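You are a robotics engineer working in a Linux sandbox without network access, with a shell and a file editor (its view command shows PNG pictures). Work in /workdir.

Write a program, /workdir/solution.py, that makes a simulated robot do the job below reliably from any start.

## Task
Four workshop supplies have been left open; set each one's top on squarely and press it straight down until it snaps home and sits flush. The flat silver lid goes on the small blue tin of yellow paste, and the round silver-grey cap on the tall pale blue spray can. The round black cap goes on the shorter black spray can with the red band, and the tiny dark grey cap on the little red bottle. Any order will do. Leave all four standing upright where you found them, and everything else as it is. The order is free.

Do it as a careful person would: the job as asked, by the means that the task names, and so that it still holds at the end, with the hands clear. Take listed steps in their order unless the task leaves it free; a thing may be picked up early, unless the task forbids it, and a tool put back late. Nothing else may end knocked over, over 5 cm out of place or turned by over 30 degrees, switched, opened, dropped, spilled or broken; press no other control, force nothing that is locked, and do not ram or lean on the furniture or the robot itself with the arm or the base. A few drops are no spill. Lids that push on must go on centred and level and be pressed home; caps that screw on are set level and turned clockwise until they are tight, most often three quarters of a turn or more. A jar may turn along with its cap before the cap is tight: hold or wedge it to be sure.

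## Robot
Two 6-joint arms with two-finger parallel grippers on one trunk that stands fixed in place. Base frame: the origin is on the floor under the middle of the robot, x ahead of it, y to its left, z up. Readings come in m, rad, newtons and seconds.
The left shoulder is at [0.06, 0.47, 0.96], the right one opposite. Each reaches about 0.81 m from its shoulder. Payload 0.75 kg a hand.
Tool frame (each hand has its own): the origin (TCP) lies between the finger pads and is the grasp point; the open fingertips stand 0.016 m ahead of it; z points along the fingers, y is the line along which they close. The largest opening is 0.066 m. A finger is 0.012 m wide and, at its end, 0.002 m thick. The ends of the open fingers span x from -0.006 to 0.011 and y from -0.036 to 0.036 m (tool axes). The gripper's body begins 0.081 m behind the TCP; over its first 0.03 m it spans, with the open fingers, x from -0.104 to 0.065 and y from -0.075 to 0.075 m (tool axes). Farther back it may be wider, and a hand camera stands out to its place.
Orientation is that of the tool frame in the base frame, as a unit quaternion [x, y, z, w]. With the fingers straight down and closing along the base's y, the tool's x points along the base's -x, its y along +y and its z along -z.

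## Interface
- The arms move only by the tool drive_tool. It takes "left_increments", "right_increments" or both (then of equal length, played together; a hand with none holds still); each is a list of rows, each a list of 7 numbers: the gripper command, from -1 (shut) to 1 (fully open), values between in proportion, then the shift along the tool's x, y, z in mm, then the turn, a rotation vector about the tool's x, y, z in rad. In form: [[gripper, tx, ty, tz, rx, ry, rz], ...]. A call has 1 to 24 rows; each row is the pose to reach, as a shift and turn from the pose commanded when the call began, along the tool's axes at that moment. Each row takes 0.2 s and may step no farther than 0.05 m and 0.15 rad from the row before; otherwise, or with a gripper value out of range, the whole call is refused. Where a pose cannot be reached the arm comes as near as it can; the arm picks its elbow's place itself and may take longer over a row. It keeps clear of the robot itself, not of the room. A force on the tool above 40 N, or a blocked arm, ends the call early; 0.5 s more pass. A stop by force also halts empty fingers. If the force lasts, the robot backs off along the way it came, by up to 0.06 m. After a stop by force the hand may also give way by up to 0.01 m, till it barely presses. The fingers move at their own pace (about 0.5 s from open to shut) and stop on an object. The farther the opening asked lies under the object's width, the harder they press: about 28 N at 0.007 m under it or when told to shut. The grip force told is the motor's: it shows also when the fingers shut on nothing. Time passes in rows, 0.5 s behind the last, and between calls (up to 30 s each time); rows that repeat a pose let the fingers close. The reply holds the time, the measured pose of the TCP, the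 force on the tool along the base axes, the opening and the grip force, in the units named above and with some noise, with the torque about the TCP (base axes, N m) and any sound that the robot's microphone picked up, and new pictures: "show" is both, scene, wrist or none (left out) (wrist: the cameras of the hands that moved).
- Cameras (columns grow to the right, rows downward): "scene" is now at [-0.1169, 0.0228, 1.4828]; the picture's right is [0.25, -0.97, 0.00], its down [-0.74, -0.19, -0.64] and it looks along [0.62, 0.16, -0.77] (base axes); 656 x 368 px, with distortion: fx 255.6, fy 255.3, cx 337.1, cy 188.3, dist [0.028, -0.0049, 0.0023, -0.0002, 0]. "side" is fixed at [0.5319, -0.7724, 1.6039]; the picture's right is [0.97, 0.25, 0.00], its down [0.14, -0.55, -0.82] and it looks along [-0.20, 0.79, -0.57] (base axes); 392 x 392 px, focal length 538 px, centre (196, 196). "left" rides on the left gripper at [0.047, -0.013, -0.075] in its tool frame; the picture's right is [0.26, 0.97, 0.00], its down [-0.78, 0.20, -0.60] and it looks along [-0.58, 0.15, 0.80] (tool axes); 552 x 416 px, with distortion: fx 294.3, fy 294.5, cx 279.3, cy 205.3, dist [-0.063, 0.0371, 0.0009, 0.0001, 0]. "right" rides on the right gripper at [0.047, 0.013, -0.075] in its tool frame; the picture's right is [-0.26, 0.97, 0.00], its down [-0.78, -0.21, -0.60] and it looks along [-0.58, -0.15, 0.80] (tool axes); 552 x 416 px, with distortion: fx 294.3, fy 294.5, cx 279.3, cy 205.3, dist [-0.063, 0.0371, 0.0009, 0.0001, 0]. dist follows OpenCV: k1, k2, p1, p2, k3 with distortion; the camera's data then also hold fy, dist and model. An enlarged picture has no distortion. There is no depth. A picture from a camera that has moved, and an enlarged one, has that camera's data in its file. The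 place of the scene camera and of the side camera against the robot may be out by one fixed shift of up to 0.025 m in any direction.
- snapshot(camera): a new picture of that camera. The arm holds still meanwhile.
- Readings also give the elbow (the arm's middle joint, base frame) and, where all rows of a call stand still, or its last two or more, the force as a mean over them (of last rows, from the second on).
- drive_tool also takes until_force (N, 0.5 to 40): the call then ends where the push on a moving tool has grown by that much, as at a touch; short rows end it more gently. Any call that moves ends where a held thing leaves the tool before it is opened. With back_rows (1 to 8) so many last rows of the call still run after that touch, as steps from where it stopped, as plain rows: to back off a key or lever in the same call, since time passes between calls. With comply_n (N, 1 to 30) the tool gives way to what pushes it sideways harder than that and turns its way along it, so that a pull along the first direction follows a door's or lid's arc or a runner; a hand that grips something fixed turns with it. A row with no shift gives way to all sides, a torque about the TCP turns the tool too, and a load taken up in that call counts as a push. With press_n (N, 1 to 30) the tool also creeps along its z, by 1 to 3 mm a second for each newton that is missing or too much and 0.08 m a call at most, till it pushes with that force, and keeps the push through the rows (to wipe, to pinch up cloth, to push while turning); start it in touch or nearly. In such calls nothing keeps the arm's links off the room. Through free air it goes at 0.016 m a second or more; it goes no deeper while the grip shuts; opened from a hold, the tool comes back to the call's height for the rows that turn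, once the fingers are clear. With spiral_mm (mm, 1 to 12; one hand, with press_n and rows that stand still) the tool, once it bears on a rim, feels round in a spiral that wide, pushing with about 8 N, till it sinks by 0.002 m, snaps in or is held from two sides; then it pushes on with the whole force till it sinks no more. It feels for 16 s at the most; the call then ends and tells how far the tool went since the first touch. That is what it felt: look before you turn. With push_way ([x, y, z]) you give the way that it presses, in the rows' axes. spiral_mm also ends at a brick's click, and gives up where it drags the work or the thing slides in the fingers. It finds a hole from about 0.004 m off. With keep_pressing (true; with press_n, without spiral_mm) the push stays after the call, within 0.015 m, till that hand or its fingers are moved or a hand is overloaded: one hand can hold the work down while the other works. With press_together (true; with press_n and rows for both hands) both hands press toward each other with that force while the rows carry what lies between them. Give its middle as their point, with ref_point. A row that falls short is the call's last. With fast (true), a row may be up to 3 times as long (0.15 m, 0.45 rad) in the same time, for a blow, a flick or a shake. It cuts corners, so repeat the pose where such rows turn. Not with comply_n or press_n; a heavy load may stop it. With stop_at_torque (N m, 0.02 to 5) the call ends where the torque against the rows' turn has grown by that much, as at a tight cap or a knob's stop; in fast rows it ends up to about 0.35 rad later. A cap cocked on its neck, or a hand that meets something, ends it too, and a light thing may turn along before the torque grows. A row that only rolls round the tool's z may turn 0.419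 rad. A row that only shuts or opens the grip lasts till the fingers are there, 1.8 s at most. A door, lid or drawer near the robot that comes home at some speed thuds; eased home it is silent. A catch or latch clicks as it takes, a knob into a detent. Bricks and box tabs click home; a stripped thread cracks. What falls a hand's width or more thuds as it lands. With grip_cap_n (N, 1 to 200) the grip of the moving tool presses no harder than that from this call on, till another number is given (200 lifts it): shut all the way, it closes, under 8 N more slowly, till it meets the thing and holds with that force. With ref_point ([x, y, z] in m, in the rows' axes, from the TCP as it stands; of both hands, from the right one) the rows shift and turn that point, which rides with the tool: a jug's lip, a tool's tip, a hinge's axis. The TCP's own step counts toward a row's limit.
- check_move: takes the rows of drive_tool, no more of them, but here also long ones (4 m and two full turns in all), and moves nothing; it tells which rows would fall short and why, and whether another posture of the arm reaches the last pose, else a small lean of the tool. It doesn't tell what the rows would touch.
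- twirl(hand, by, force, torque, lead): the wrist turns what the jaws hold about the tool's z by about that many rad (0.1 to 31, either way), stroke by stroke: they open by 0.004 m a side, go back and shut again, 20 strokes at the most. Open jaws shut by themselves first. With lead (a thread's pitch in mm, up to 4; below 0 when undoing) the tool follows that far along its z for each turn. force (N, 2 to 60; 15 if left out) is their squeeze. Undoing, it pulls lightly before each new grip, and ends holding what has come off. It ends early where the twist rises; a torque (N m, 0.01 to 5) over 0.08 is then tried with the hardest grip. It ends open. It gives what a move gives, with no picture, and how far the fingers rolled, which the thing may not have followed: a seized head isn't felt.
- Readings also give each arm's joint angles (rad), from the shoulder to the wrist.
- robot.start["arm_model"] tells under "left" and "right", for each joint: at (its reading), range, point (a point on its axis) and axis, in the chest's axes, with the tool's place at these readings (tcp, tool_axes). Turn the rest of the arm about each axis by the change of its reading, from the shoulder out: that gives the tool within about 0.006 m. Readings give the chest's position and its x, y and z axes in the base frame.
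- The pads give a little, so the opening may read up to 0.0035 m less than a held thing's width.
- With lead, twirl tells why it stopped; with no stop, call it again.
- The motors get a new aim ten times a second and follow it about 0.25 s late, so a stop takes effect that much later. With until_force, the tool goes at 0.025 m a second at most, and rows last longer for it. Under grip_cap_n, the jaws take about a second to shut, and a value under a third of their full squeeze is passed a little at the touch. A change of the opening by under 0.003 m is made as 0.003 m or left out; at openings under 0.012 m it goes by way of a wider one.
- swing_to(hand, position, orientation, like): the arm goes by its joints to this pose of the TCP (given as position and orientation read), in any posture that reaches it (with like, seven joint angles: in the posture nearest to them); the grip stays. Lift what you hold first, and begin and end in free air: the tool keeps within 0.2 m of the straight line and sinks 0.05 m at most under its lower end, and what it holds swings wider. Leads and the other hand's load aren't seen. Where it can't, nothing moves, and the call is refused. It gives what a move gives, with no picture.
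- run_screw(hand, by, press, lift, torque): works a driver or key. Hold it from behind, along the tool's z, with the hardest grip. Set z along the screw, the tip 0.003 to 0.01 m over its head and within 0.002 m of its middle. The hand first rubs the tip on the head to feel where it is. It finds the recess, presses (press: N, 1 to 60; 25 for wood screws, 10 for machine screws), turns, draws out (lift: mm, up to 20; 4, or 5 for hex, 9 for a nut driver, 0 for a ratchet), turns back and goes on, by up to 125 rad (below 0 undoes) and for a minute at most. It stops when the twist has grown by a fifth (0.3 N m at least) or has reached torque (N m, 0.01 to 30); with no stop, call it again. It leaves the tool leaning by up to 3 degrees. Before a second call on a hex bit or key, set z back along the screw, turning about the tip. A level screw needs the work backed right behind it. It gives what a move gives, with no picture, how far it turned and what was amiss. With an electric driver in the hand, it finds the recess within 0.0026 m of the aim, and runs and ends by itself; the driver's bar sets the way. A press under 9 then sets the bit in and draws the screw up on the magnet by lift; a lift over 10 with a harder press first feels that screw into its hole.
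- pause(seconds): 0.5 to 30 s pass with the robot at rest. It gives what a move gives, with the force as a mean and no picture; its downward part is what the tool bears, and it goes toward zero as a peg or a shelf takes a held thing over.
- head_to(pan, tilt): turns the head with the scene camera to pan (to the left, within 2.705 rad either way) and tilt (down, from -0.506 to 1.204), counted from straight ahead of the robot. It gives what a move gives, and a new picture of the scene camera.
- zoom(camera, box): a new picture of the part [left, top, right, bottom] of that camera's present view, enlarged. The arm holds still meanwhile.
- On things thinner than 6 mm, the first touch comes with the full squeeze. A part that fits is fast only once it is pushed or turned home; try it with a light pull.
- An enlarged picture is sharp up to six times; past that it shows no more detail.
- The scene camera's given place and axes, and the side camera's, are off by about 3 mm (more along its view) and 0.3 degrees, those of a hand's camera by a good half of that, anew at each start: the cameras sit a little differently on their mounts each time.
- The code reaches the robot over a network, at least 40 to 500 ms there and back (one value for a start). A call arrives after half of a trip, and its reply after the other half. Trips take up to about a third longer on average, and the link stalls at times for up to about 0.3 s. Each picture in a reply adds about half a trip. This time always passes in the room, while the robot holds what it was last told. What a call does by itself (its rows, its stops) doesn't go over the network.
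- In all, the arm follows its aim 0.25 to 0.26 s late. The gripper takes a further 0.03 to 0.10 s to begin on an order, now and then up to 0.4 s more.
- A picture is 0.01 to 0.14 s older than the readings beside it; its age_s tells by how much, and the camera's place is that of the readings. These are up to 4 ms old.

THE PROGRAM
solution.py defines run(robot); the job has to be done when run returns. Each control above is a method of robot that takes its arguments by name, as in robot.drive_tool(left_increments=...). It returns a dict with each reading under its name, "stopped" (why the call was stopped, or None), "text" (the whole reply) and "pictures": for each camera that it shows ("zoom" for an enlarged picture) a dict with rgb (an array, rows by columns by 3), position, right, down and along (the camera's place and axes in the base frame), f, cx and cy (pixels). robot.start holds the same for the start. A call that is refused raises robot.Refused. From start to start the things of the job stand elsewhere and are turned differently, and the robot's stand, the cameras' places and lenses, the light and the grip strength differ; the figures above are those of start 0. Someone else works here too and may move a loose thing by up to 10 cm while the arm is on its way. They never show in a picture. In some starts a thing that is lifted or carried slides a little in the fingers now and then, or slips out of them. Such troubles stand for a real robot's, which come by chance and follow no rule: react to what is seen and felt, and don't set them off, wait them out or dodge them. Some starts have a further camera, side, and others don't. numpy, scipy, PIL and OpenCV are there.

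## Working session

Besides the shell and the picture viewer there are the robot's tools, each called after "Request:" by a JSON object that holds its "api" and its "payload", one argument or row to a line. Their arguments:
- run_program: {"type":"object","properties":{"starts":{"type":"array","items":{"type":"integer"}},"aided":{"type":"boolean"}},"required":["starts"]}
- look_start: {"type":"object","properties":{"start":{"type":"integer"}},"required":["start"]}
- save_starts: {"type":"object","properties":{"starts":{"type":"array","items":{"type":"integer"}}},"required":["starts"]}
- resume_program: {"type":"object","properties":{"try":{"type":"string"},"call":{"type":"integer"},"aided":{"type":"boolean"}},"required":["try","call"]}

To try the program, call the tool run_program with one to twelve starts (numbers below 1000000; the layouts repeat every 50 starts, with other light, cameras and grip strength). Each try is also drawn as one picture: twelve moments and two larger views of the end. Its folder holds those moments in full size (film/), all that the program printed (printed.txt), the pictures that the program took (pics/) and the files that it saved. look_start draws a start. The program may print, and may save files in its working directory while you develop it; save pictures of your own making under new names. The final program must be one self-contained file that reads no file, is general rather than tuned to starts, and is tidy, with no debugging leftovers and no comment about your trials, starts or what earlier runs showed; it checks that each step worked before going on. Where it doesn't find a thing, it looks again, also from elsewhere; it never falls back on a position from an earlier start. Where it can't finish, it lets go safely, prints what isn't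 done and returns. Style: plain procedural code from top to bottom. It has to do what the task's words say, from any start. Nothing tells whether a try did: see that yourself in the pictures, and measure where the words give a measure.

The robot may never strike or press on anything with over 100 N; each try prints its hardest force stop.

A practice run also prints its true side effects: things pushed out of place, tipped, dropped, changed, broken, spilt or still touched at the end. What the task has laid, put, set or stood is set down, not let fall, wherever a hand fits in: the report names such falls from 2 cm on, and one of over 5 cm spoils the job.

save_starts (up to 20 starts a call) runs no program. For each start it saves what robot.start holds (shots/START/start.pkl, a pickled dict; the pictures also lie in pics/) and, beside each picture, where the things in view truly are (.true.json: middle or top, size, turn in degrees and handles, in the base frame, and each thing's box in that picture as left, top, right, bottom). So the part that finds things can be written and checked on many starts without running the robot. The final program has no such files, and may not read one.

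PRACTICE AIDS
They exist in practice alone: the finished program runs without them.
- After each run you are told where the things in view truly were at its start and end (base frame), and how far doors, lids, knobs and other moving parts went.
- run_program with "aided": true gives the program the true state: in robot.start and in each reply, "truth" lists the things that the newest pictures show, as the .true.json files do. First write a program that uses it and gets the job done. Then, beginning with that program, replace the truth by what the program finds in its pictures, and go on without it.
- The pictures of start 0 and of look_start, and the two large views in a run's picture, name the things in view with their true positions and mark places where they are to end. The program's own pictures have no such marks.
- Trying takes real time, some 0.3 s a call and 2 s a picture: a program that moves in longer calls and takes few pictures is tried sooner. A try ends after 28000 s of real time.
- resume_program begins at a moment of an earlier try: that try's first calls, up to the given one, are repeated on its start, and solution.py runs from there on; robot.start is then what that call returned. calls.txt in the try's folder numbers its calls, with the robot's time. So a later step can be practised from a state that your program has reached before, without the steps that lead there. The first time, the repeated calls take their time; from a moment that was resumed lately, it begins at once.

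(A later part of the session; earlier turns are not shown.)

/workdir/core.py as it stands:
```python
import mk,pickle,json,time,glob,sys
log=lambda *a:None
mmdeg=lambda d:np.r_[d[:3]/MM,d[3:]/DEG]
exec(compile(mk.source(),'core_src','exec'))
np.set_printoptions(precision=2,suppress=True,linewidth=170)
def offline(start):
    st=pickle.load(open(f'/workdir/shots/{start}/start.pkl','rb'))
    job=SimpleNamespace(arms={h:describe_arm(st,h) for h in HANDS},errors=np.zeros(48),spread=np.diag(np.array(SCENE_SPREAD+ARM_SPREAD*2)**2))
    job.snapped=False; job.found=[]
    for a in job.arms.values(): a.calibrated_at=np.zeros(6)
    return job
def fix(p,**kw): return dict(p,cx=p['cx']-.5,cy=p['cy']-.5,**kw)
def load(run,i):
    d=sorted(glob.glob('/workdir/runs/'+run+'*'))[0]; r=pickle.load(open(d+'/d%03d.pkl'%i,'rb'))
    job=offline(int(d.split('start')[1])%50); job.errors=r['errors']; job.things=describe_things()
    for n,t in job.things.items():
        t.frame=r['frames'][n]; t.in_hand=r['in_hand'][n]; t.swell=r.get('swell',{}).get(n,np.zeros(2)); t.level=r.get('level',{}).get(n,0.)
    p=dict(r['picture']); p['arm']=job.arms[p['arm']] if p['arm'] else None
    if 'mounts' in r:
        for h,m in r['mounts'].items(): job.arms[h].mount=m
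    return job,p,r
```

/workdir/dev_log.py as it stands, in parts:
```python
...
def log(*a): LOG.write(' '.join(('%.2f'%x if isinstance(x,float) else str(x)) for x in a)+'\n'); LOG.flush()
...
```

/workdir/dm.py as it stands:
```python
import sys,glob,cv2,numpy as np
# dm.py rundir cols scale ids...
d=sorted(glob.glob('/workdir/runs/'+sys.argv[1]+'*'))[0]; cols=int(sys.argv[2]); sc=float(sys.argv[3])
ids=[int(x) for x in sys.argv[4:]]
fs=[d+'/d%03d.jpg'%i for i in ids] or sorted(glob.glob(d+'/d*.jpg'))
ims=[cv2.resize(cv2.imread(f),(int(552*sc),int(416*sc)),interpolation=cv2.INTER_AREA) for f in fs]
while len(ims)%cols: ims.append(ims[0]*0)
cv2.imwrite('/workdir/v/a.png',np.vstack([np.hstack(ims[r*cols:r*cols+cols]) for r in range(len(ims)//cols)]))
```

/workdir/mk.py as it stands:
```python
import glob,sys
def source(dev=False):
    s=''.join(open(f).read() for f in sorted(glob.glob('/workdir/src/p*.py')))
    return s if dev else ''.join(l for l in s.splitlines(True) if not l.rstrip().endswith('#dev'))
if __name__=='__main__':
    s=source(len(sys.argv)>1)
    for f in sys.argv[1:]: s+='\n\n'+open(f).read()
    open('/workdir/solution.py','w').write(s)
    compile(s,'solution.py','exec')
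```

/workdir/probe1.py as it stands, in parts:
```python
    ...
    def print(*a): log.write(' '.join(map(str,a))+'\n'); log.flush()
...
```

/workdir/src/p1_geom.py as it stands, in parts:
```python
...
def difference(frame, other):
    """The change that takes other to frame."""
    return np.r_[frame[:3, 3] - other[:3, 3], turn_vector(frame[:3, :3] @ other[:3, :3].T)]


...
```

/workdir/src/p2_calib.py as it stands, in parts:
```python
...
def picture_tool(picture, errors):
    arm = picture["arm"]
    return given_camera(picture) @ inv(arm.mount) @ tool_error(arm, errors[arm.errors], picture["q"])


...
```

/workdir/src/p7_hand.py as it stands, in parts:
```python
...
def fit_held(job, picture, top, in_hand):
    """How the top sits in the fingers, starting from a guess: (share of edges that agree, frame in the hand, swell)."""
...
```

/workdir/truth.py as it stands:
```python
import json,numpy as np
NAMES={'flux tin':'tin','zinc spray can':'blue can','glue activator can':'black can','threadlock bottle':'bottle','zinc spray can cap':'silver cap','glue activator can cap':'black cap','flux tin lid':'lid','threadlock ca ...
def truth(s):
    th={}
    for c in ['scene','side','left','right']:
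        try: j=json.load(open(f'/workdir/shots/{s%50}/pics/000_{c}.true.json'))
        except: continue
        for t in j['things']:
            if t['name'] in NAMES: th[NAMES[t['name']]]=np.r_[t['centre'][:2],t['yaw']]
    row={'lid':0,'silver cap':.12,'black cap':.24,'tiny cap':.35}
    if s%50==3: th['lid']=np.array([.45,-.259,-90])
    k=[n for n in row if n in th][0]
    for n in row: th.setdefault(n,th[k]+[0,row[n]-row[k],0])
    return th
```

```bash
cd /workdir && python - <<'E'
import glob,pickle,numpy as np
from truth import truth
for d in sorted(glob.glob('runs/01[67]_*')):
    s=int(d.split('start')[1]); t=truth(s); r=pickle.load(open(d+'/d001.pkl','rb'))
    print(d[5:], {n:int(1000*np.linalg.norm(f[:2,3]-t[n][:2])) for n,f in r['frames'].items() if f is not None}, [w for l in list(open(d+'/log.txt'))[12:] if l.startswith('FOUND') for w in l.split() if '/None' in w or '/110' in w])
E
head -c 1500 runs/017_start9/calls.txt; cat runs/017_start9/printed.txt; grep -c . runs/017_start9/calls.txt
```

```text
016_start1 {'blue can': 2, 'black can': 3, 'tin': 2, 'bottle': 3, 'silver cap': 3, 'black cap': 3, 'lid': 3, 'tiny cap': 4} []
016_start2 {'blue can': 7, 'black can': 7, 'tin': 5, 'bottle': 6, 'silver cap': 5, 'black cap': 5, 'lid': 5, 'tiny cap': 5} []
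016_start5 {'blue can': 5, 'black can': 6, 'tin': 6, 'bottle': 4, 'silver cap': 5, 'black cap': 5, 'lid': 6, 'tiny cap': 5} []
016_start6 {'blue can': 0, 'black can': 1, 'tin': 3, 'bottle': 2, 'silver cap': 3, 'black cap': 3, 'lid': 4, 'tiny cap': 3} []
017_start10 {'blue can': 6, 'black can': 5, 'tin': 5, 'bottle': 5, 'silver cap': 5, 'black cap': 4, 'lid': 5, 'tiny cap': 4} []
017_start11 {'blue can': 8, 'black can': 6, 'tin': 6, 'bottle': 6, 'silver cap': 5, 'black cap': 4, 'lid': 5, 'tiny cap': 4} []
017_start17 {'blue can': 7, 'black can': 7, 'tin': 8, 'bottle': 7, 'silver cap': 6, 'black cap': 6, 'lid': 6, 'tiny cap': 6} []
017_start20 {'blue can': 0, 'black can': 0, 'tin': 0, 'bottle': 0, 'silver cap': 0, 'black cap': 1, 'lid': 1, 'tiny cap': 1} []
017_start22 {'blue can': 7, 'black can': 7, 'tin': 7, 'bottle': 6, 'silver cap': 6, 'black cap': 6, 'lid': 6, 'tiny cap': 6} []
017_start24 {'blue can': 2, 'black can': 2, 'tin': 4, 'bottle': 2, 'silver cap': 3, 'black cap': 3, 'lid': 5, 'tiny cap': 2} []
017_start3 {'blue can': 0, 'black can': 2, 'tin': 0, 'bottle': 1, 'silver cap': 1, 'black cap': 2, 'lid': 2, 'tiny cap': 2} []
017_start4 {'blue can': 5, 'black can': 4, 'tin': 4, 'bottle': 3, 'silver cap': 3, 'black cap': 3, 'lid': 3, 'tiny cap': 3} []
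017_start55 {'blue can': 4, 'black can': 5, 'tin': 5, 'bottle': 4, 'silver cap': 4, 'black cap': 4, 'lid': 5, 'tiny cap': 4} []
017_start7 {'blue can': 7, 'black can': 7, 'tin': 8, 'bottle': 5, 'silver cap': 7, 'black cap': 6, 'lid': 9, 'tiny cap': 5} []
017_start8 {'blue can': 3, 'black can': 2, 'tin': 1, 'bottle': 3, 'silver cap': 1, 'black cap': 2, 'lid': 1, 'tiny cap': 2} []
017_start9 {'blue can': 4, 'black can': 4, 'tin': 4, 'bottle': 3, 'silver cap': 3, 'black cap': 3, 'lid': 4, 'tiny cap': 3} ['lid/None:0.94', '^/110:0.15!', 'ca/None:0.17!', '/None:0.32!', 'ca/None:0.17!', '/None:0.31!', 'ca/None:0.18!', '/None:0.32!']
1 1.6 s drive_tool
2 6.2 s drive_tool
3 7.4 s head_to
4 7.5 s zoom
5 7.6 s zoom
6 7.8 s zoom
7 7.9 s zoom
8 8.0 s zoom
9 8.1 s zoom
10 8.2 s zoom
11 8.3 s zoom
12 12.1 s drive_tool
13 12.9 s drive_tool
14 16.4 s drive_tool
15 17.2 s drive_tool
16 20.6 s drive_tool
17 21.4 s drive_tool
18 26.5 s drive_tool
19 27.3 s drive_tool
20 31.8 s drive_tool
21 32.5 s drive_tool
22 38.2 s drive_tool
23 41.2 s drive_tool
24 42.0 s drive_tool
25 45.5 s drive_tool
26 46.3 s drive_tool
27 49.7 s drive_tool
28 50.5 s drive_tool
29 55.5 s drive_tool
30 56.3 s drive_tool
31 60.8 s drive_tool
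32 61.5 s drive_tool
33 67.2 s drive_tool
34 68.3 s head_to
35 68.4 s zoom
36 68.5 s zoom
37 68.6 s zoom
38 68.8 s zoom
39 68.9 s zoom
40 69.0 s zoom
41 69.1 s zoom
42 69.2 s zoom
43 94.5 s drive_tool
44 97.5 s drive_tool
45 98.3 s drive_tool
46 98.7 s zoom
47 100.2 s drive_tool
48 101.4 s drive_tool
49 102.2 s drive_tool
50 102.6 s zoom
51 104.1 s drive_tool
52 105.1 s drive_tool
53 105.9 s drive_tool
54 106.4 s zoom
55 107.5 s drive_tool
56 108.5 s drive_tool
57 109.4 s drive_tool
58 110.4 s drive_tool
59 112.8 s drive_tool
60 113.6 s drive_tool
61 114.0 s zoom
62 115.9 s drive_tool
63 116.7 s drive_tool
64 117.1 s zoom
65 122.3 s drive_tool
66 127.7 s drive_tool
67 129.5 s drive_tool
68 134.1 s drive_tool
69 134.9 s drive_tool
70 135.4 s zoom
71 137.1 s drive_tool
72 139.3 s drive_tool
73 140.5 s drive_tool
74 142.7 s drive_tool
75 146.9 s drive_tool
76 151.5 s drive_tool
77 152.7 s drive_tool
78 153.7 sthe right arm was stopped: stopped in row 3 (right hand): the force on the tool passed its limit at 40 N (the readings are from after the stop); the commanded pose is now the measured one
the right arm was stopped: stopped in row 9 (right hand): the held thing left the tool; the commanded pose is now the measured one
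the right arm was stopped: stopped in row 24 (right hand): the force on the tool passed its limit at 40 N (the readings are from after the stop); the commanded pose is now the measured one
the right arm was stopped: stopped in row 4 (right hand): the held thing left the tool; the commanded pose is now the measured one
The lid is on the tin.
The tiny cap is on the bottle.
The black cap is on the black can.
The silver cap is NOT fast on the blue can.
657
```

```bash
cd /workdir && sed -n 11,75p runs/017_start55/log.txt | cut -c1-300; python dm.py 017_start55 3 1 2 4 6 7 9 11
```

```text
FOUND 1 blue ca/None:0.61 black c/None:0.60 tin/None:0.98 bottle/None:0.72 silver /None:0.74 black c/None:0.88 lid/None:0.97 tiny ca/None:0.91
== lid set right pitch 51 off -24 head 90 cost 7.6 t 67
 route 0.55
 look 2 0 0.72 [-0.3  1.1 -0.3  0.3  0.  -0.4] [395.  -11.3 900.1] lid:[400  -5 902] t0 y-90.0
 look 3 0 0.77 [-0.2  3.  -0.7 -0.2 -0.1  0.2] [394.8  -8.4 899.4] lid:[400  -5 902] t0 y-90.0
 look 4 0 0.89 [ 0.3  2.4 -0.1 -0.3  0.2 -0.2] [395.1  -6.  899.3] lid:[400  -5 902] t0 y-90.0
 off [ 0.4 -0.2 -0.3 -0.   0.3 -0.4] F [0.9 1.7 5.2]
 held 5 0 0.91 0.91 slip [-0.4 -0.   0.2  0.1  0.1  0.4] base REL [-80.4 115.2  -0.6   0.1   0.2 -42.2] sw [-0.1 -0. ] gap 40.7 lid:[400  -5 902] t0 y-90.0 tin:[ 481 -118  908] t0 y-48.0
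 held 6 0 0.92 0.92 slip [-0.1  0.   0.1  0.  -0.  -0. ] base REL [-80.8 115.1  19.1  -0.3   0.3 -41.6] sw [-0. -0.] gap 40.7 lid:[400  -5 922] t1 y-90.0 tin:[ 481 -118  908] t0 y-48.0
 route 0.28
 held 7 1 0.85 0.85 slip [-0.5  0.1  0.7  0.2  0.1 -0.1] base 0.98 [0.  0.1 0.  0.1 0.1 0.1] REL [-2.  -0.2 51.4 -0.5 -0.2  0.5] sw [-0.2 -0. ] gap 40.7 lid:[ 481 -121  954] t1 y-48.0 tin:[ 481 -118  908] t0 y-48.0
 held 8 1 0.91 0.91 slip [-0.1  0.   0.3  0.  -0.   0. ] base 0.98 [-0.1  0.  -0.1 -0.   0.   0. ] REL [ 0.1 -0.6 41.1  0.2  0.1 -0.4] sw [-0.1 -0. ] gap 40.7 lid:[ 484 -121  944] t0 y-49.0 tin:[ 481 -118  908] t0 y-48.0
 held 9 1 0.94 0.94 slip [ 0.1 -0.  -0.1 -0.   0.1 -0. ] base 0.94 [ 0.1 -0.3 -0.1 -0.1 -0.1 -0. ] REL [-0.7  0.5 33.4  0.2  0.2 -0. ] sw [ 0. -0.] gap 40.7 lid:[ 483 -121  936] t0 y-48.0 tin:[ 481 -118  908] t0 y-48.0
 held 10 1 0.93 0.93 slip [-0.  -0.   0.   0.1  0.   0. ] base 0.92 [ 0.   0.   0.2 -0.  -0.  -0.2] REL [ 1.9  0.7 26.8 -0.9 -0.7 -0.8] sw [-0. -0.] gap 40.7 lid:[ 485 -120  929] t1 y-49.0 tin:[ 481 -118  908] t0 y-48.0
 held 11 1 0.94 0.94 slip [ 0.   0.  -0.  -0.1 -0.  -0. ] base 0.94 [-0.2  0.1  0.   0.   0.   0. ] REL [ 2.5  0.6 28.  -1.  -0.8 -0.5] sw [ 0. -0.] gap 40.7 lid:[ 486 -120  931] t1 y-49.0 tin:[ 481 -118  908] t0 y-48.0
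   step [-0.9 -0.4 21.4  0.4  0.1  0.7] F [-19.1  -7.3  -3.6] lead [  1.3  -8.8 -10.    9.9   7.5  -4.7] gap 40.7
   step [ 1.3  0.  25.5 -0.3 -0.1  1. ] F [8.8 3.1 4.2] lead [  1.  -16.5  25.9   6.3 -14.  -11.4] gap 40.7
   step [-0.7 -1.  28.7 -0.2  0.4  0.2] F [31.7 11.7  0. ] lead [  1.2 -55.2  32.3   8.1 -17.  -11.3] gap 40.7
   step [-0.2  0.5 26.7 -0.4  0.3 -0.4] F [31.5 12.1 -0.3] lead [  0.5 -45.3  13.    8.9  -4.8  -5.7] gap 40.7
   step [-0.3  0.1 28.2 -0.4  0.6 -0.6] F [-7.4 -3.1 -5.4] lead [  0.3 -41.5  16.8   7.5  -9.8 -11.5] gap 40.7
   step [-0.1  0.  27.  -0.8  0.3 -0.2] F [12.6  5.2 -1.6] lead [  0.1 -41.   20.1  10.2 -12.8 -13.7] gap 40.7
   step [ 0.4  0.2 27.  -0.9  0.4 -0.2] F [-4.8 -1.6 -3.5] lead [ -0.2 -42.5  31.3  11.2 -19.3 -15.2] gap 40.7
   step [ 1.   0.9 23.5 -0.8  0.4 -0.7] F [24.8  9.4  0.7] lead [  0.  -42.6  26.5  10.7 -11.  -11.9] gap 40.7
   step [-0.6  0.6 19.4 -0.2  0.5 -0.7] F [28.2 10.1 -0.6] lead [  0.2 -43.3  17.1   6.7  -6.7  -8.7] gap 40.7
   step [-0.8  0.4 18.8 -0.6  0.4 -0.5] F [ 3.1  1.8 -3.4] lead [ -0.2 -40.5  14.8   4.4  -9.1 -13. ] gap 40.7
   step [ 0.9 -0.3 17.7 -1.1  0.7 -0.6] F [16.4  6.3 -0.6] lead [ -0.1 -40.3  20.9   8.2 -11.7 -11.6] gap 40.7
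   step [ 0.6  0.1 16.3 -0.8  0.6 -0.9] F [29.4 10.4  2.2] lead [  0.7 -38.5  18.1   4.1  -9.5  -9.8] gap 40.7
   step [ 0.3  0.2 16.2 -1.1  0.4 -0.9] F [ 3.2  1.1 -1.7] lead [  0.3 -30.7  11.6   5.9  -5.3 -12.7] gap 40.7
   step [-0.3  0.9 16.2 -0.6 -0.8  0.2] F [-22.   -9.6   7.7] lead [ 2.7 20.8 -4.7 -3.2  2.6 -3.4] gap 40.7
   step [ 0.5  1.3 16.  -0.2 -0.1 -0. ] F [-5.7 -3.5 10.8] lead [  0.8  11.3  18.  -10.4  -7.   -9.2] gap 40.7
   step [-0.1  0.9 15.9 -0.2 -0.2  0.4] F [-20.1  -7.1   8. ] lead [  0.5   8.6  25.  -17.4 -10.2  -7. ] gap 40.7
   step [-0.2  0.8 15.7 -0.2 -0.1  0.3] F [21.1  8.4 16.6] lead [  0.8  11.9  20.2 -24.1  -7.8  -6.4] gap 40.7
   step [-0.4  0.5 15.6 -0.1 -0.   0.3] F [-4.2 -1.4 12.5] lead [  0.7  13.   20.5 -29.2  -9.2  -7.2] gap 40.7
   step [-0.2  0.3 15.5 -0.2  0.   0.3] F [-0.1  0.1 15.8] lead [  0.8  15.3  19.8 -33.   -8.3  -6.5] gap 40.7
   step [-0.2  0.3 15.4 -0.2  0.   0.3] F [ 2.9  2.1 16.1] lead [  0.8  17.4  19.5 -36.4  -8.1  -6.3] gap 40.7
   step [-0.2  0.2 15.4 -0.2  0.   0.3] F [14.1  6.2 18.5] lead [  1.   19.8  19.  -39.8  -8.   -6. ] gap 40.7
   step [-0.2 -0.1 15.1 -0.7  0.6  0.6] F [ 7.2  4.3 18.4] lead [ -2.1  22.6  25.  -30.3 -10.1  -6.1] gap 40.7
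   step [-0.1 -0.  14.9 -0.7  0.4  0.5] F [18.6  7.8 23.2] lead [ -1.5  28.7  19.5 -31.7  -6.6  -3.6] gap 40.7
   step [-0.3 -0.4 13.7 -0.7  0.4  0.5] F [ 0.   0.7 19.5] lead [ -1.   34.3  12.  -30.9  -3.1   0.9] gap 40.7
   step [-0.3 -0.5 13.6 -0.6  0.4  0.5] F [ 2.3  0.4 21.6] lead [ -0.5  37.4  11.8 -32.2  -4.9   0.3] gap 40.7
   step [-0.3 -0.6 13.6 -0.8  0.4  0.6] F [-19.5  -8.2  17.8] lead [ -0.6  41.9  11.  -31.   -4.4   2.5] gap 40.7
   step [-0.  -0.7 13.3 -0.6  0.6  0.6] F [-20.3  -8.   18.4] lead [ -0.8  39.1  23.1 -30.7 -11.3  -5. ] gap 40.7
   step [ 0.3 -0.5 13.5 -0.5  0.4  0.6] F [-0.7  0.1 23.4] lead [ -0.3  40.8  26.3 -33.4 -12.2  -5.6] gap 40.7
   step [ 0.4 -0.5 13.5 -0.5  0.4  0.6] F [ 0.1  0.  25.2] lead [ -0.3  43.9  27.7 -33.5 -12.6  -6. ] gap 40.7
   step [ 0.3 -0.3 13.6 -0.5  0.3  0.7] F [-23.4  -8.7  21.6] lead [  0.   46.3  28.9 -36.2 -13.3  -4.2] gap 40.7
 end 12 False lid:[ 482 -121  919] t0 y-48.0 tin:[ 480 -118  908] t0 y-49.0
FOUND 13 lid^/10:0.93 blue ca/10:0.64 black c/10:0.60 bottle/10:0.60 silver /10:0.75 black c/10:0.88 tiny ca/10:0.91
== lid push right pitch 18 off 0 head 45 cost 0.0 t 225
 look 14 1 0.91 [ 0.   0.2  0.1 -0.1  0.1 -0.1] [ 477.9 -124.   917.3] lid:[ 482 -121  919] t0 y-48.0
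   step [  0.1  -1.8  23.7  -0.1   0.7 -86.9] F [-7.5 -6.5 -0.7] lead [-1.1  0.1 -8.4 12.7 -1.1 -5.1] gap 0.0
   step [ -0.1   0.5  23.    0.2   0.3 -86.9] F [-9.8 -8.7 -0.8] lead [-1.3  0.6 -7.4 15.4 -0.5 -3.8] gap 0.0
   step [ -0.3   0.8  23.    0.2   0.3 -87.1] F [-9.2 -6.5  1.3] lead [-2.1  2.7 -6.5  8.3 -1.1 -7.6] gap 0.0
   step [  1.4  -1.1  22.7  -0.1   0.8 -86.9] F [-4.9 -4.6  2.9] lead [-1.4  4.  -4.8 14.1 -2.7 -6.2] gap 0.0
   step [ -0.1   1.1  21.6   0.3   0.4 -87.1] F [-0.2 -2.1  3.2] lead [-2.1  4.1 -5.1 15.9  1.7 -7.2] gap 0.0
   step [  0.2   0.4  20.4   0.2   0.6 -86.8] F [-1.9 -2.5  4. ] lead [-2.1  5.  -7.   8.8  7.1 -2. ] gap 0.0
   step [ -1.8  -1.   17.    0.9   1.1 -86.8] F [-12.3  -8.9  -2.2] lead [-2.   2.7 -8.2  8.3  0.9 -2.5] gap 0.0
   step [  0.4  -0.2  16.1   0.2   0.9 -86.8] F [5.7 4.5 9. ] lead [-2.2  2.2  3.9 12.5 -5.6 -3.5] gap 0.0
   step [  1.    0.2  15.6  -0.    0.8 -86.8] F [6.2 5.3 9.7] lead [-2.8  2.2  6.4 14.1 -3.5 -4.7] gap 0.0
   step [  1.2   0.4  15.5  -0.1   0.6 -86.8] F [5.9 5.  9.8] lead [-2.1  3.1  7.9 12.2  0.8 -2.5] gap 0.0
   step [  0.9   0.2  15.5  -0.4   0.4 -86.8] F [7.7 5.6 9.6] lead [-2.2  8.6  1.5 12.1 12.2 -2.5] gap 0.0
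   step [  0.6  -0.   15.5  -0.3   0.4 -86.8] F [ 9.5  8.3 11.8] lead [-2.   8.8  5.7 11.4  9.9 -2. ] gap 0.0
   step [  0.6  -0.   15.5  -0.3   0.4 -86.8] F [11.5  9.2 14.5] lead [-2.   8.8 10.8 11.4  5.5 -2. ] gap 0.0
   step [  0.3  -0.3  15.5  -0.3   0.4 -86.8] F [ 0.  -0.2  9.1] lead [-1.9 10.3 13.3 11.3  2.  -1.9] gap 0.0
   step [  0.   -0.3  15.5  -0.1   0.4 -86.8] F [ 1.6  1.6 12.2] lead [-1.3 12.8 13.8  8.5  0.5 -2. ] gap 0.0
   step [  0.   -0.3  15.4  -0.1   0.4 -86.8] F [ 4.   4.  13.9] lead [-1.3 15.4 13.6  8.5  0.8 -2. ] gap 0.0
```

View /workdir/v/a.png

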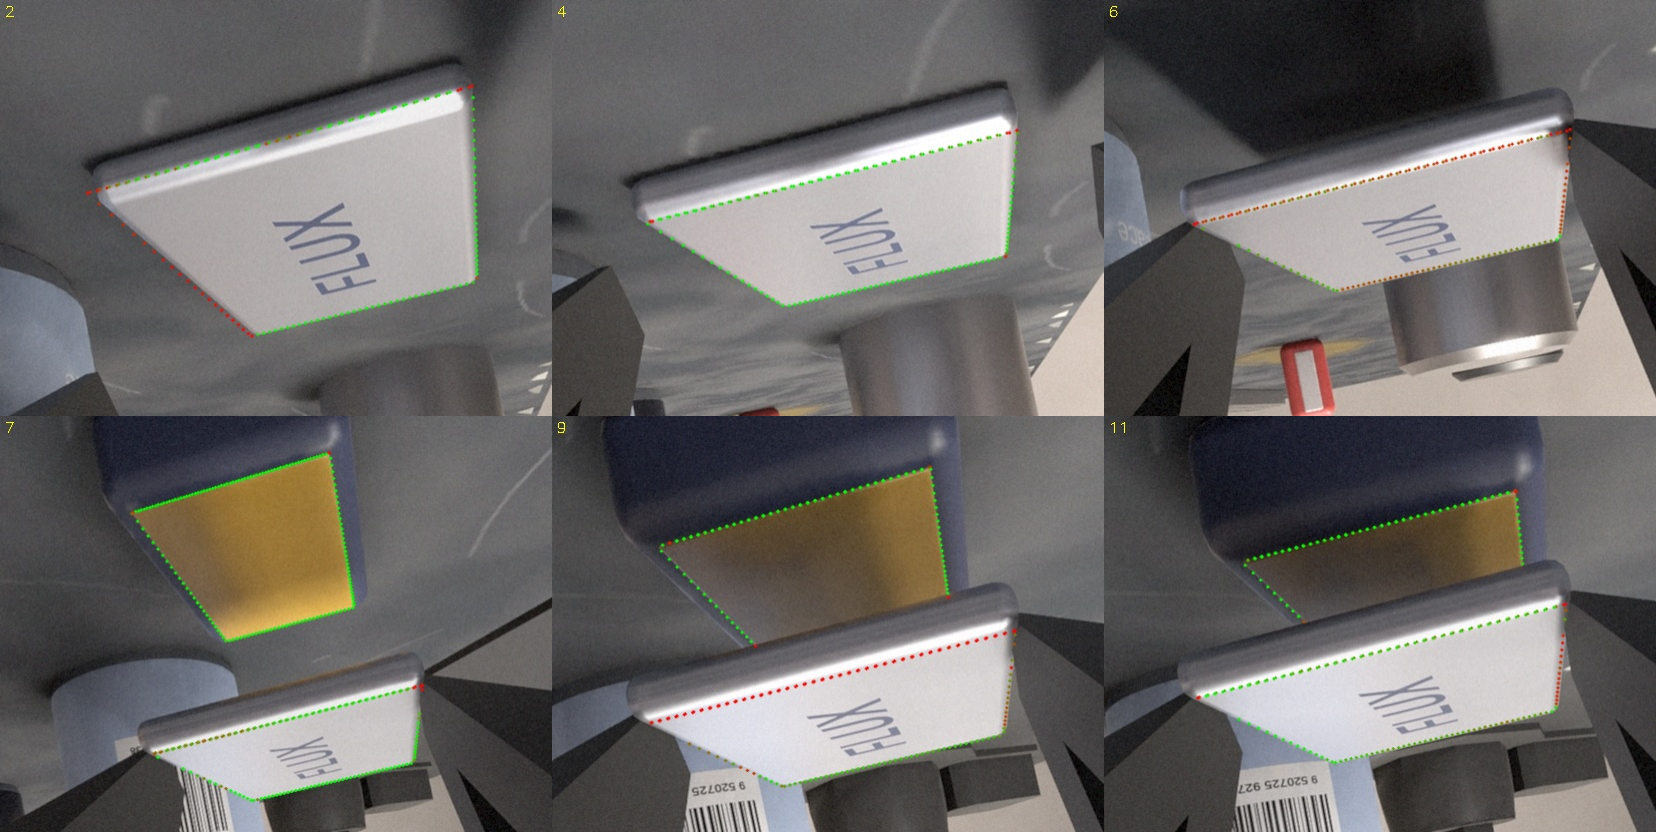

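```bash
cd /workdir && cat > t29.py <<'E'
import re,glob,sys,numpy as np
np.set_printoptions(precision=1,suppress=True,linewidth=200)
for d in sorted(glob.glob('runs/'+sys.argv[1]+'_*')):
    rows=[];cur=None
    for l in open(d+'/log.txt'):
        if l.startswith('=='): cur=[l.split()[1][:5]+' p'+l.split('pitch ')[1].split()[0],[]]; rows.append(cur)
        m=re.match(r' held (\d+) .*?REL \[(.*?)\].*?:\[(.*?)\].*?:\[(.*?)\]',l)
        if m:
            r,a,b=(np.array(m.group(k).split(),float) for k in (2,3,4))
            if np.abs(r[:2]).max()<8: cur[1].append(np.r_[(a-b)[:2]-r[:2],a[2]-900-r[2]-{'lid':2.5,'tin':7,'bla':19,'sil':19}[cur[0][:3]]])
    print(d[5:].ljust(12),' | '.join('%s %s'%(n,np.mean(v,0)) for n,v in rows if v))
E
python t29.py '01[67]'
```

```text
016_start1   lid p12 [ 1.  -0.2 -0.9] | tiny p15 [-0.1 -0.4  0.2] | black p42 [ 1.2 -1.3 -0.3] | silve p45 [ 1.5 -1.6  0.2]
016_start2   lid p30 [-0.  -0.4 -0.2] | tiny p15 [ 0.9  0.3 -1.3] | black p30 [ 1.8 -0.6 -1.1] | silve p39 [ 1.9 -0.5 -1.2]
016_start5   tiny p15 [-0.3  0.   0.7] | black p30 [ 1.4 -1.3 -0.6] | silve p42 [ 0.5  1.3 -0.6]
016_start6   lid p9 [-0.1 -0.2  2. ] | tiny p18 [ 0.7  0.1 -0.4] | black p30 [ 2.2 -0.3 -1.2] | silve p48 [ 2.6 -1.7 -1.4]
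017_start10  lid p18 [ 0.3  0.3 -0.2] | tiny p15 [-0.4 -0.4 -0.4] | black p30 [ 2.6 -0.1 -0.7] | silve p42 [ 1.8 -0.4  0.1]
017_start11  lid p45 [-0.9 -0.2  0.2] | tiny p15 [ 0.3  0.4 -0.2] | black p39 [ 1.6 -0.8 -0.4] | silve p60 [ 1.  -1.4 -0.2]
017_start17  lid p42 [-0.5  2.2 -0.3] | tiny p15 [-0.1  0.2 -0.1] | black p45 [ 2.  -0.7 -0.5] | silve p60 [ 1.2  1.4 -0.1]
017_start20  lid p45 [ 1.3  0.8 -0.1] | tiny p15 [ 0.2  0.4 -0.4] | black p54 [ 3.3 -0.8 -0.7] | silve p69 [5.4 1.9 0.3]
017_start22  lid p51 [-0.2 -1.  -0.1] | tiny p15 [0.2 0.2 0.1] | black p39 [ 2.  -1.4  0. ] | silve p60 [ 1.5  0.3 -0.7]
017_start24  lid p15 [ 0.5  0.  -1.5] | tiny p39 [ 0.1 -0.1 -0. ] | black p48 [ 2.6 -1.2 -0.4] | silve p63 [ 1.9  0.9 -1.4]
017_start3   lid p24 [ 1.1 -0.4 -1. ] | tiny p18 [ 0.4 -0.2  0.1] | black p42 [ 2.2 -1.5 -0.7] | silve p48 [ 1.9  0.5 -0.7]
017_start4   lid p15 [ 0.6 -0.4 -0.8] | tiny p15 [ 0.2 -0.4 -0.1] | black p48 [ 1.5 -1.7  0.2] | silve p57 [ 1.4  0.7 -0.8]
017_start55  lid p51 [ 2.4 -2.8  0.2] | tiny p15 [-0.5  0.1  0.4] | black p30 [ 2.1 -1.5 -0.7] | silve p42 [ 1.1  1.1 -0.6]
017_start7   lid p27 [ 0.8  0.4 -0.8] | tiny p30 [-0.2 -1.   0.1] | black p57 [ 2.5 -0.3 -1.3] | silve p42 [ 1.4 -0.  -1.1]
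017_start8   lid p15 [-1.7  0.2  0.5] | tiny p15 [ 0.7  1.  -0.3] | black p36 [ 1.4 -1.2 -0.6] | silve p54 [ 2.1 -0.9 -0.9]
017_start9   lid p24 [0.3 0.4 0. ] | tiny p18 [ 0.3  0.6 -0.1] | black p33 [ 1.4 -0.4 -0.7] | silve p30 [ 1.5  0.9 -0.1] | lid p30 [ 0.9  1.  -0.5]
```

```bash
cd /workdir && grep -A22 "== silver" runs/017_start20/log.txt | cut -c1-310; grep -A14 "== black" runs/017_start24/log.txt | cut -c1-310; python dm.py 017_start24 3 1 40 41 42 43 46 47
```

```text
== silver cap set right pitch 69 off 0 head 100 cost 3.1 t 586
 route 0.58
 look 38 1 0.96 [ 0.1  0.4 -0.2  0.  -0.   0. ] [499.9   9.4 899.6] silver ca:[500   9 919] t0 y-90.0
 look 39 1 0.76 [ 0.   0.8 -0.1  0.1 -0.1  0. ] [499.9  10.2 899.5] silver ca:[500   9 919] t0 y-90.0
 look 40 0 0.73 [-0.1  0.   0.2 -0.1  0.1 -0. ] [499.8  10.3 899.7] silver ca:[500   9 919] t0 y-90.0
 off [ 0.5 -0.1 -0.2 -0.2  0.5  0.3] F [-21.5 -11.2   1.3]
 held 41 0 0.75 0.75 slip [ 0.9 -0.4 -2.7  0.3  0.1 -0. ] base REL [-123.7   23.2   -0.1    0.     0.1    0. ] sw [-5.8  0.1] gap 46.5 silver ca:[501   9 919] t0 y-91.0 blue can:[623 -16 988] t0 y-136.0
 held 42 0 0.78 0.78 slip [-0.1  0.  -0.2  0.1 -0.1 -0. ] base REL [-122.5   23.1   24.1   -0.6   -0.     0. ] sw [-6.  -0.5] gap 46.5 silver ca:[502   9 943] t0 y-91.0 blue can:[623 -16 988] t0 y-136.0
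 route 0.42
 held 43 0 0.35 0.77 slip [ 6.5  0.4  3.  -0.2 -1.2  0.4] base 0.00 [ 0.   0.   0.2 -0.   0.  -0. ] REL [  1.1   0.1 201.7  -0.3  -1.2   0. ] sw [-2.6 -0.1] gap 48.3 silver ca:[ 628  -15 1121] t2 y-151.0 blue can:[623 -16 988] t0 y-136.0
 held 44 0 0.54 0.79 slip [ 3.3 -0.1  0.4  0.1 -0.8 -0.3] base 0.00 [ 0.   0.   0.2 -0.   0.  -0. ] REL [ -0.7  -0.9 197.6  -0.5   0.3   0. ] sw [-3.6  0. ] gap 47.6 silver ca:[ 627  -15 1117] t1 y-156.0 blue can:[623 -16 988] t0 y-136.0
 held 45 0 0.76 0.76 slip [-0.1 -0.  -0.1  0.1 -0.3 -0.1] base 0.00 [ 0.   0.   0.2 -0.   0.  -0. ] REL [ -0.6  -0.3 185.5  -0.7  -0.1   0. ] sw [-3.9 -0.1] gap 47.6 silver ca:[ 628  -14 1105] t1 y-155.0 blue can:[623 -16 988] t0 y-136.0
 held 46 0 0.78 0.78 slip [ 0.2  0.1 -0.7  0.   0.5  0.1] base 0.00 [ 0.   0.   0.2 -0.   0.  -0. ] REL [ -0.6  -0.8 182.8  -0.1  -0.4   0. ] sw [-4.3 -0.2] gap 47.4 silver ca:[ 628  -15 1102] t1 y-156.0 blue can:[623 -16 988] t0 y-136.0
 held 47 0 0.75 0.75 slip [ 0.6  0.2 -1.1 -0.   0.4  0. ] base 0.00 [ 0.   0.   0.2 -0.   0.  -0. ] REL [ -1.3  -2.4 184.1   0.1  -0.4   0. ] sw [-5.6 -0.2] gap 46.7 silver ca:[ 629  -16 1103] t1 y-156.0 blue can:[623 -16 988] t0 y-136.0
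   step [ -0.8  -0.4 179.1   0.5   0.5   0. ] F [-8.1 -4.7 -0.4] lead [-2.6 -7.4  5.4  6.4 -8.5 -0. ] gap 46.7
   step [ -1.   -0.3 178.7   0.6   0.6   0. ] F [-15.2  -9.5  -4.1] lead [ -2.4  -6.8   8.1   3.6 -11.7   3.4] gap 46.7
   step [  0.4  -1.4 176.8  -0.2   0.1   0. ] F [29.4 23.2  8.5] lead [ -2.5 -47.   -0.7  11.8  -3.5  -3.4] gap 46.7
   step [  0.4  -1.3 176.7  -0.2   0.1   0. ] F [29.2 21.3  9.3] lead [ -0.9 -47.3   6.6  12.  -13.5  -3.6] gap 46.7
   step [  0.   -0.6 177.2  -0.4   0.1   0. ] F [20.5 14.1  5.6] lead [ -0.6 -46.5  11.7  12.3 -19.9  -1.8] gap 46.7
   step [  1.    1.1 176.8  -0.8  -0.4   0. ] F [27.8 19.9  8.3] lead [ -1.9 -46.5   9.3  12.6  -7.5  -4.2] gap 46.7
   step [  0.1   0.2 176.7  -0.6  -0.2   0. ] F [13.5 10.2  0.1] lead [ -1.9 -43.4   7.   11.8  -0.   -7.8] gap 46.7
   step [ -0.3  -0.4 176.7  -0.4  -0.1   0. ] F [ 3.7  1.1 -4.3] lead [ -2.2 -42.4  10.2  15.3  -4.3 -10.8] gap 46.7
   step [ -1.1   1.2 176.7  -0.6  -0.1   0. ] F [24.1 19.2  8.4] lead [ -2.4 -43.1  17.4   0.1 -19.    7.3] gap 46.7
== black cap set left pitch 48 off 0 head 30 cost 0.3 t 390
 route 0.49
 look 26 1 0.80 [-0.2 -0.2  0.2 -0.   0.  -0. ] [506.2 129.1 900.3] black cap:[509 130 919] t0 y-90.0
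 look 27 1 0.83 [ 0.  -0.  -0.1 -0.   0.  -0. ] [506.3 129.1 900.2] black cap:[509 130 919] t0 y-90.0
 look 28 1 0.77 [ 0.2  0.2 -0.2  0.1 -0.  -0. ] [506.4 129.3 900. ] black cap:[509 130 919] t0 y-90.0
 off [-0.   0.1 -0.1  0.6  0.8  0.2] F [-10.9  13.7   1.6]
 held 29 1 0.85 0.85 slip [ 0.3 -0.7 -0.5  0.3 -0.1 -0.2] base REL [-78.9  41.    0.2  -0.3   0.2   0. ] sw [-2.9 -0.1] gap 44.2 black cap:[509 129 919] t0 y-90.0 black can:[587  88 972] t0 y-14.0
 held 30 1 0.84 0.84 slip [ 0.2 -0.  -0.1  0.   0.1  0.1] base REL [-80.6  41.9  22.5  -0.1   0.2   0. ] sw [-3.1  0.5] gap 44.2 black cap:[508 131 941] t0 y-90.0 black can:[587  88 972] t0 y-14.0
 route 0.32
 held 31 0 0.80 0.80 slip [ 0.2 -0.1 -0.2  0.1  0.1  0. ] base 0.74 [ 0.1  0.1  0.  -0.  -0.  -0. ] REL [  0.1  -0.7 175.2  -0.1  -0.5   0. ] sw [-3.   0.1] gap 44.2 black cap:[ 590   86 1094] t1 y-155.0 black can:[587  88 972] t0 y-14.0
 held 32 0 0.77 0.77 slip [-0.1 -0.  -0.1 -0.   0.2  0. ] base 0.69 [ 0.1 -0.   0.  -0.   0.  -0. ] REL [ -0.    0.2 168.2  -0.1   0.    0. ] sw [-0.7 -0.6] gap 45.2 black cap:[ 590   87 1087] t0 y-155.0 black can:[587  88 972] t0 y-14.0
 held 33 0 0.79 0.79 slip [ 0. -0. -0. -0.  0.  0.] base 0.81 [-0.1 -0.   0.  -0.  -0.  -0. ] REL [  0.1   0.7 157.6  -0.5  -0.5   0. ] sw [-0.7 -0.6] gap 45.2 black cap:[ 590   87 1076] t1 y-155.0 black can:[587  88 972] t0 y-14.0
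 held 34 0 0.82 0.82 slip [-0.  0.  0.  0.  0.  0.] base 0.85 [ 0.1  0.  -0.   0.  -0.   0. ] REL [ -0.2  -0.5 145.8   0.2   0.5   0. ] sw [-0.7 -0.6] gap 45.2 black cap:[ 589   87 1064] t0 y-155.0 black can:[587  88 972] t0 y-14.0
 held 35 0 0.79 0.79 slip [ 0.2  0.2 -0.2 -0.2 -0.1  0. ] base 0.86 [-0.1 -0.   0.1  0.   0.   0. ] REL [ -0.2   0.5 146.3  -0.    0.5   0. ] sw [-2.2 -0.5] gap 44.5 black cap:[ 589   87 1065] t0 y-155.0 black can:[587  88 972] t0 y-14.0
   step [  0.4  -0.3 144.7  -0.2   0.8   0. ] F [ 20.7 -15.3   7.7] lead [ -2.6 -30.6   4.6  14.3   0.5  -6.2] gap 44.5
```

View /workdir/v/a.png

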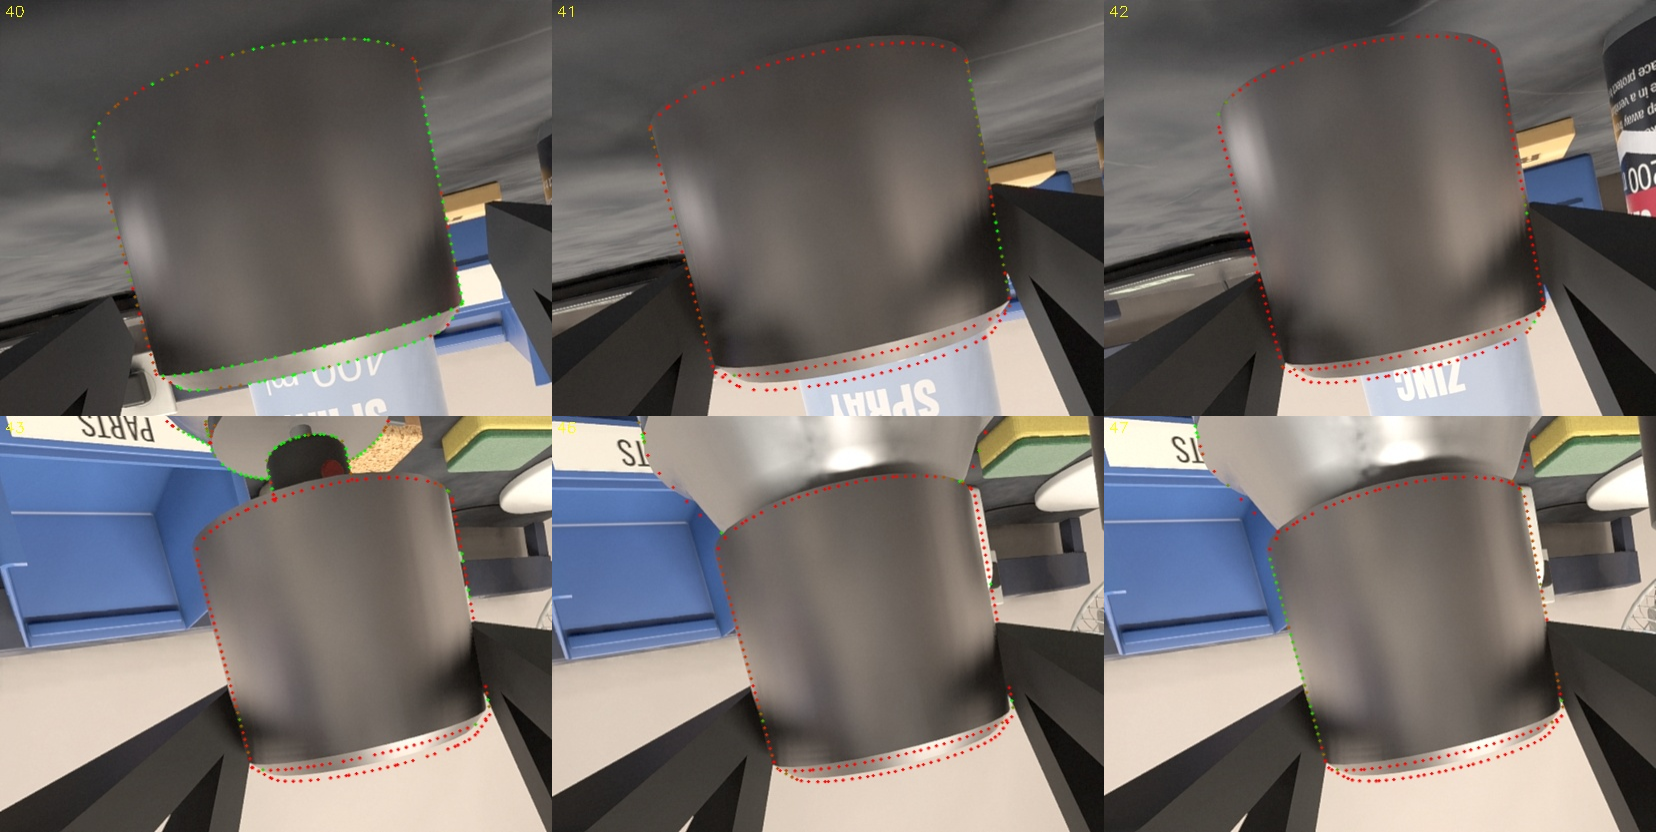

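```bash
cd /workdir && cat > t30.py <<'E'
from core import *
for run,ids,n in (('017_start24',range(41,48),'silver cap'),('017_start24',range(29,36),'black cap'),('017_start24',range(17,23),'tiny cap'),('017_start4',range(5,9),'lid')):
  for i in ids:
    job,p,r=load(run,i); top=job.things[n]; tool=picture_tool(p,job.errors)
    d=mmdeg(difference(inv(tool)@top.frame,top.in_hand))
    s,ih,sw=fit_held(job,p,top,top.in_hand)
    print(i,n,d,'%.2f'%s,mmdeg(difference(ih,top.in_hand)),sw*100,top.swell*100,p['f'],p.get('age_s'))
E
python t30.py
```

```text
41 silver cap [-0.72 -0.2  -0.76 -0.01 -0.07 -0.02] 0.81 [ 0.05  0.03 -0.17 -0.   -0.06 -0.03] [-5.45  0.27] [-5.31  0.49] 612.0 0.048
42 silver cap [-0.52 -0.54 -0.43  0.04 -0.09 -0.02] 0.84 [-0.   -0.   -0.   -0.03 -0.01 -0.02] [-5.42  0.06] [-5.42  0.07] 541.4 0.031
43 silver cap [-0.9   0.55 -0.71 -0.11  0.   -0.01] 0.86 [-0.01 -0.    0.02 -0.09  0.   -0.05] [-1.18 -0.79] [-1.19 -0.82] 470.8 0.027
44 silver cap [-0.97  0.37 -0.85 -0.05  0.01 -0.02] 0.81 [-0.01 -0.01  0.02 -0.07 -0.01 -0.05] [-1.22 -0.64] [-1.22 -0.67] 469.3 0.04
45 silver cap [-0.52  0.67 -0.99 -0.04  0.05  0.01] 0.87 [ 0.    0.    0.   -0.08  0.01 -0.03] [-1.18 -0.79] [-1.18 -0.79] 470.6 0.037
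46 silver cap [-0.43  0.58 -0.72 -0.09  0.03 -0.03] 0.87 [-0.   -0.    0.02 -0.07  0.02 -0.04] [-1.22 -0.66] [-1.23 -0.68] 471.7 0.041
47 silver cap [-0.65  0.31 -0.89  0.06  0.03 -0.  ] 0.88 [ 0.02  0.01 -0.08 -0.13 -0.03 -0.07] [-2.18 -1.42] [-2.1  -1.33] 468.9 0.02
29 black cap [ 0.1  -0.05  0.12  0.14  0.08  0.01] 0.85 [ 0.05 -0.04 -0.13  0.02  0.   -0.01] [-2.94 -0.29] [-2.86 -0.12] 597.1 0.023
30 black cap [ 0.39  0.05  0.3  -0.05  0.05  0.03] 0.84 [ 0.01 -0.   -0.02  0.04 -0.    0.04] [-3.17  0.43] [-3.15  0.45] 550.4 0.029
31 black cap [ 1.23 -0.13 -0.69 -0.01  0.13  0.02] 0.80 [ 0.01 -0.   -0.03  0.03 -0.    0.03] [-3.07  0.1 ] [-3.05  0.13] 504.5 0.028
32 black cap [ 0.73 -0.21 -0.77  0.06  0.05  0.02] 0.77 [ 0. -0. -0. -0.  0.  0.] [-0.69 -0.63] [-0.69 -0.62] 504.5 0.042
33 black cap [ 0.59 -0.15 -0.26 -0.06  0.04 -0.05] 0.79 [ 0.   -0.   -0.01  0.    0.    0.  ] [-0.68 -0.65] [-0.68 -0.64] 504.5 0.039
34 black cap [ 0.42 -0.4  -0.47  0.05 -0.01  0.01] 0.82 [-0.    0.    0.01  0.02  0.    0.02] [-0.69 -0.62] [-0.7  -0.63] 503.0 0.017
35 black cap [ 0.52 -0.02 -0.27  0.05 -0.04  0.03] 0.79 [ 0.01 -0.   -0.03 -0.06 -0.   -0.06] [-2.24 -0.49] [-2.22 -0.46] 503.0 0.039
17 tiny cap [ 0.85 -1.04 -0.52 -0.08  0.19 -0.02] 0.85 [ 0.02  0.01 -0.06 -0.09 -0.02  0.08] [-0.09  0.36] [-0.04  0.42] 866.7 0.041
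18 tiny cap [ 1.26 -1.29 -0.36  0.04  0.12  0.03] 0.92 [ 0.01 -0.   -0.02 -0.01  0.    0.01] [-0.09  0.33] [-0.08  0.36] 866.8 0.03
19 tiny cap [ 0.24 -0.02 -0.15 -0.06  0.03 -0.03] 0.80 [ 0.01  0.   -0.01 -0.03  0.02  0.01] [-0.04  0.15] [-0.04  0.16] 607.8 0.044
20 tiny cap [ 0.03 -0.05 -0.37 -0.08  0.04 -0.02] 0.82 [-0.    0.    0.   -0.02  0.    0.01] [-0.04  0.14] [-0.04  0.14] 610.1 0.034
21 tiny cap [ 0.19 -0.17 -0.27  0.04 -0.02 -0.02] 0.75 [-0.01 -0.    0.02  0.01  0.   -0.02] [-0.06  0.19] [-0.06  0.17] 610.1 0.041
22 tiny cap [ 0.44 -0.08 -0.43 -0.03 -0.05 -0.02] 0.84 [ 0.   -0.01 -0.01  0.03 -0.02 -0.04] [-0.07  0.25] [-0.06  0.25] 610.1 0.043
5 lid [-0.47 -0.65  0.1  -0.09  0.09  0.05] 0.94 [ 0.03  0.01 -0.06  0.01  0.01 -0.  ] [ 0.01 -0.  ] [0.06 0.01] 554.8 0.029
6 lid [-0.66 -0.36  0.4   0.01  0.07  0.07] 0.94 [ 0.    0.   -0.    0.01 -0.   -0.  ] [ 0. -0.] [ 0. -0.] 558.8 0.035
7 lid [-0.06  0.07 -0.09  0.07 -0.06 -0.02] 0.91 [ 0.11  0.02 -0.23 -0.01  0.04  0.  ] [0.04 0.  ] [0.24 0.01] 487.3 0.04
8 lid [-0.32  0.26 -0.27  0.01 -0.07 -0.04] 0.91 [ 0.01  0.   -0.03  0.    0.01  0.  ] [ 0.01 -0.  ] [0.03 0.  ] 488.9 0.043
```

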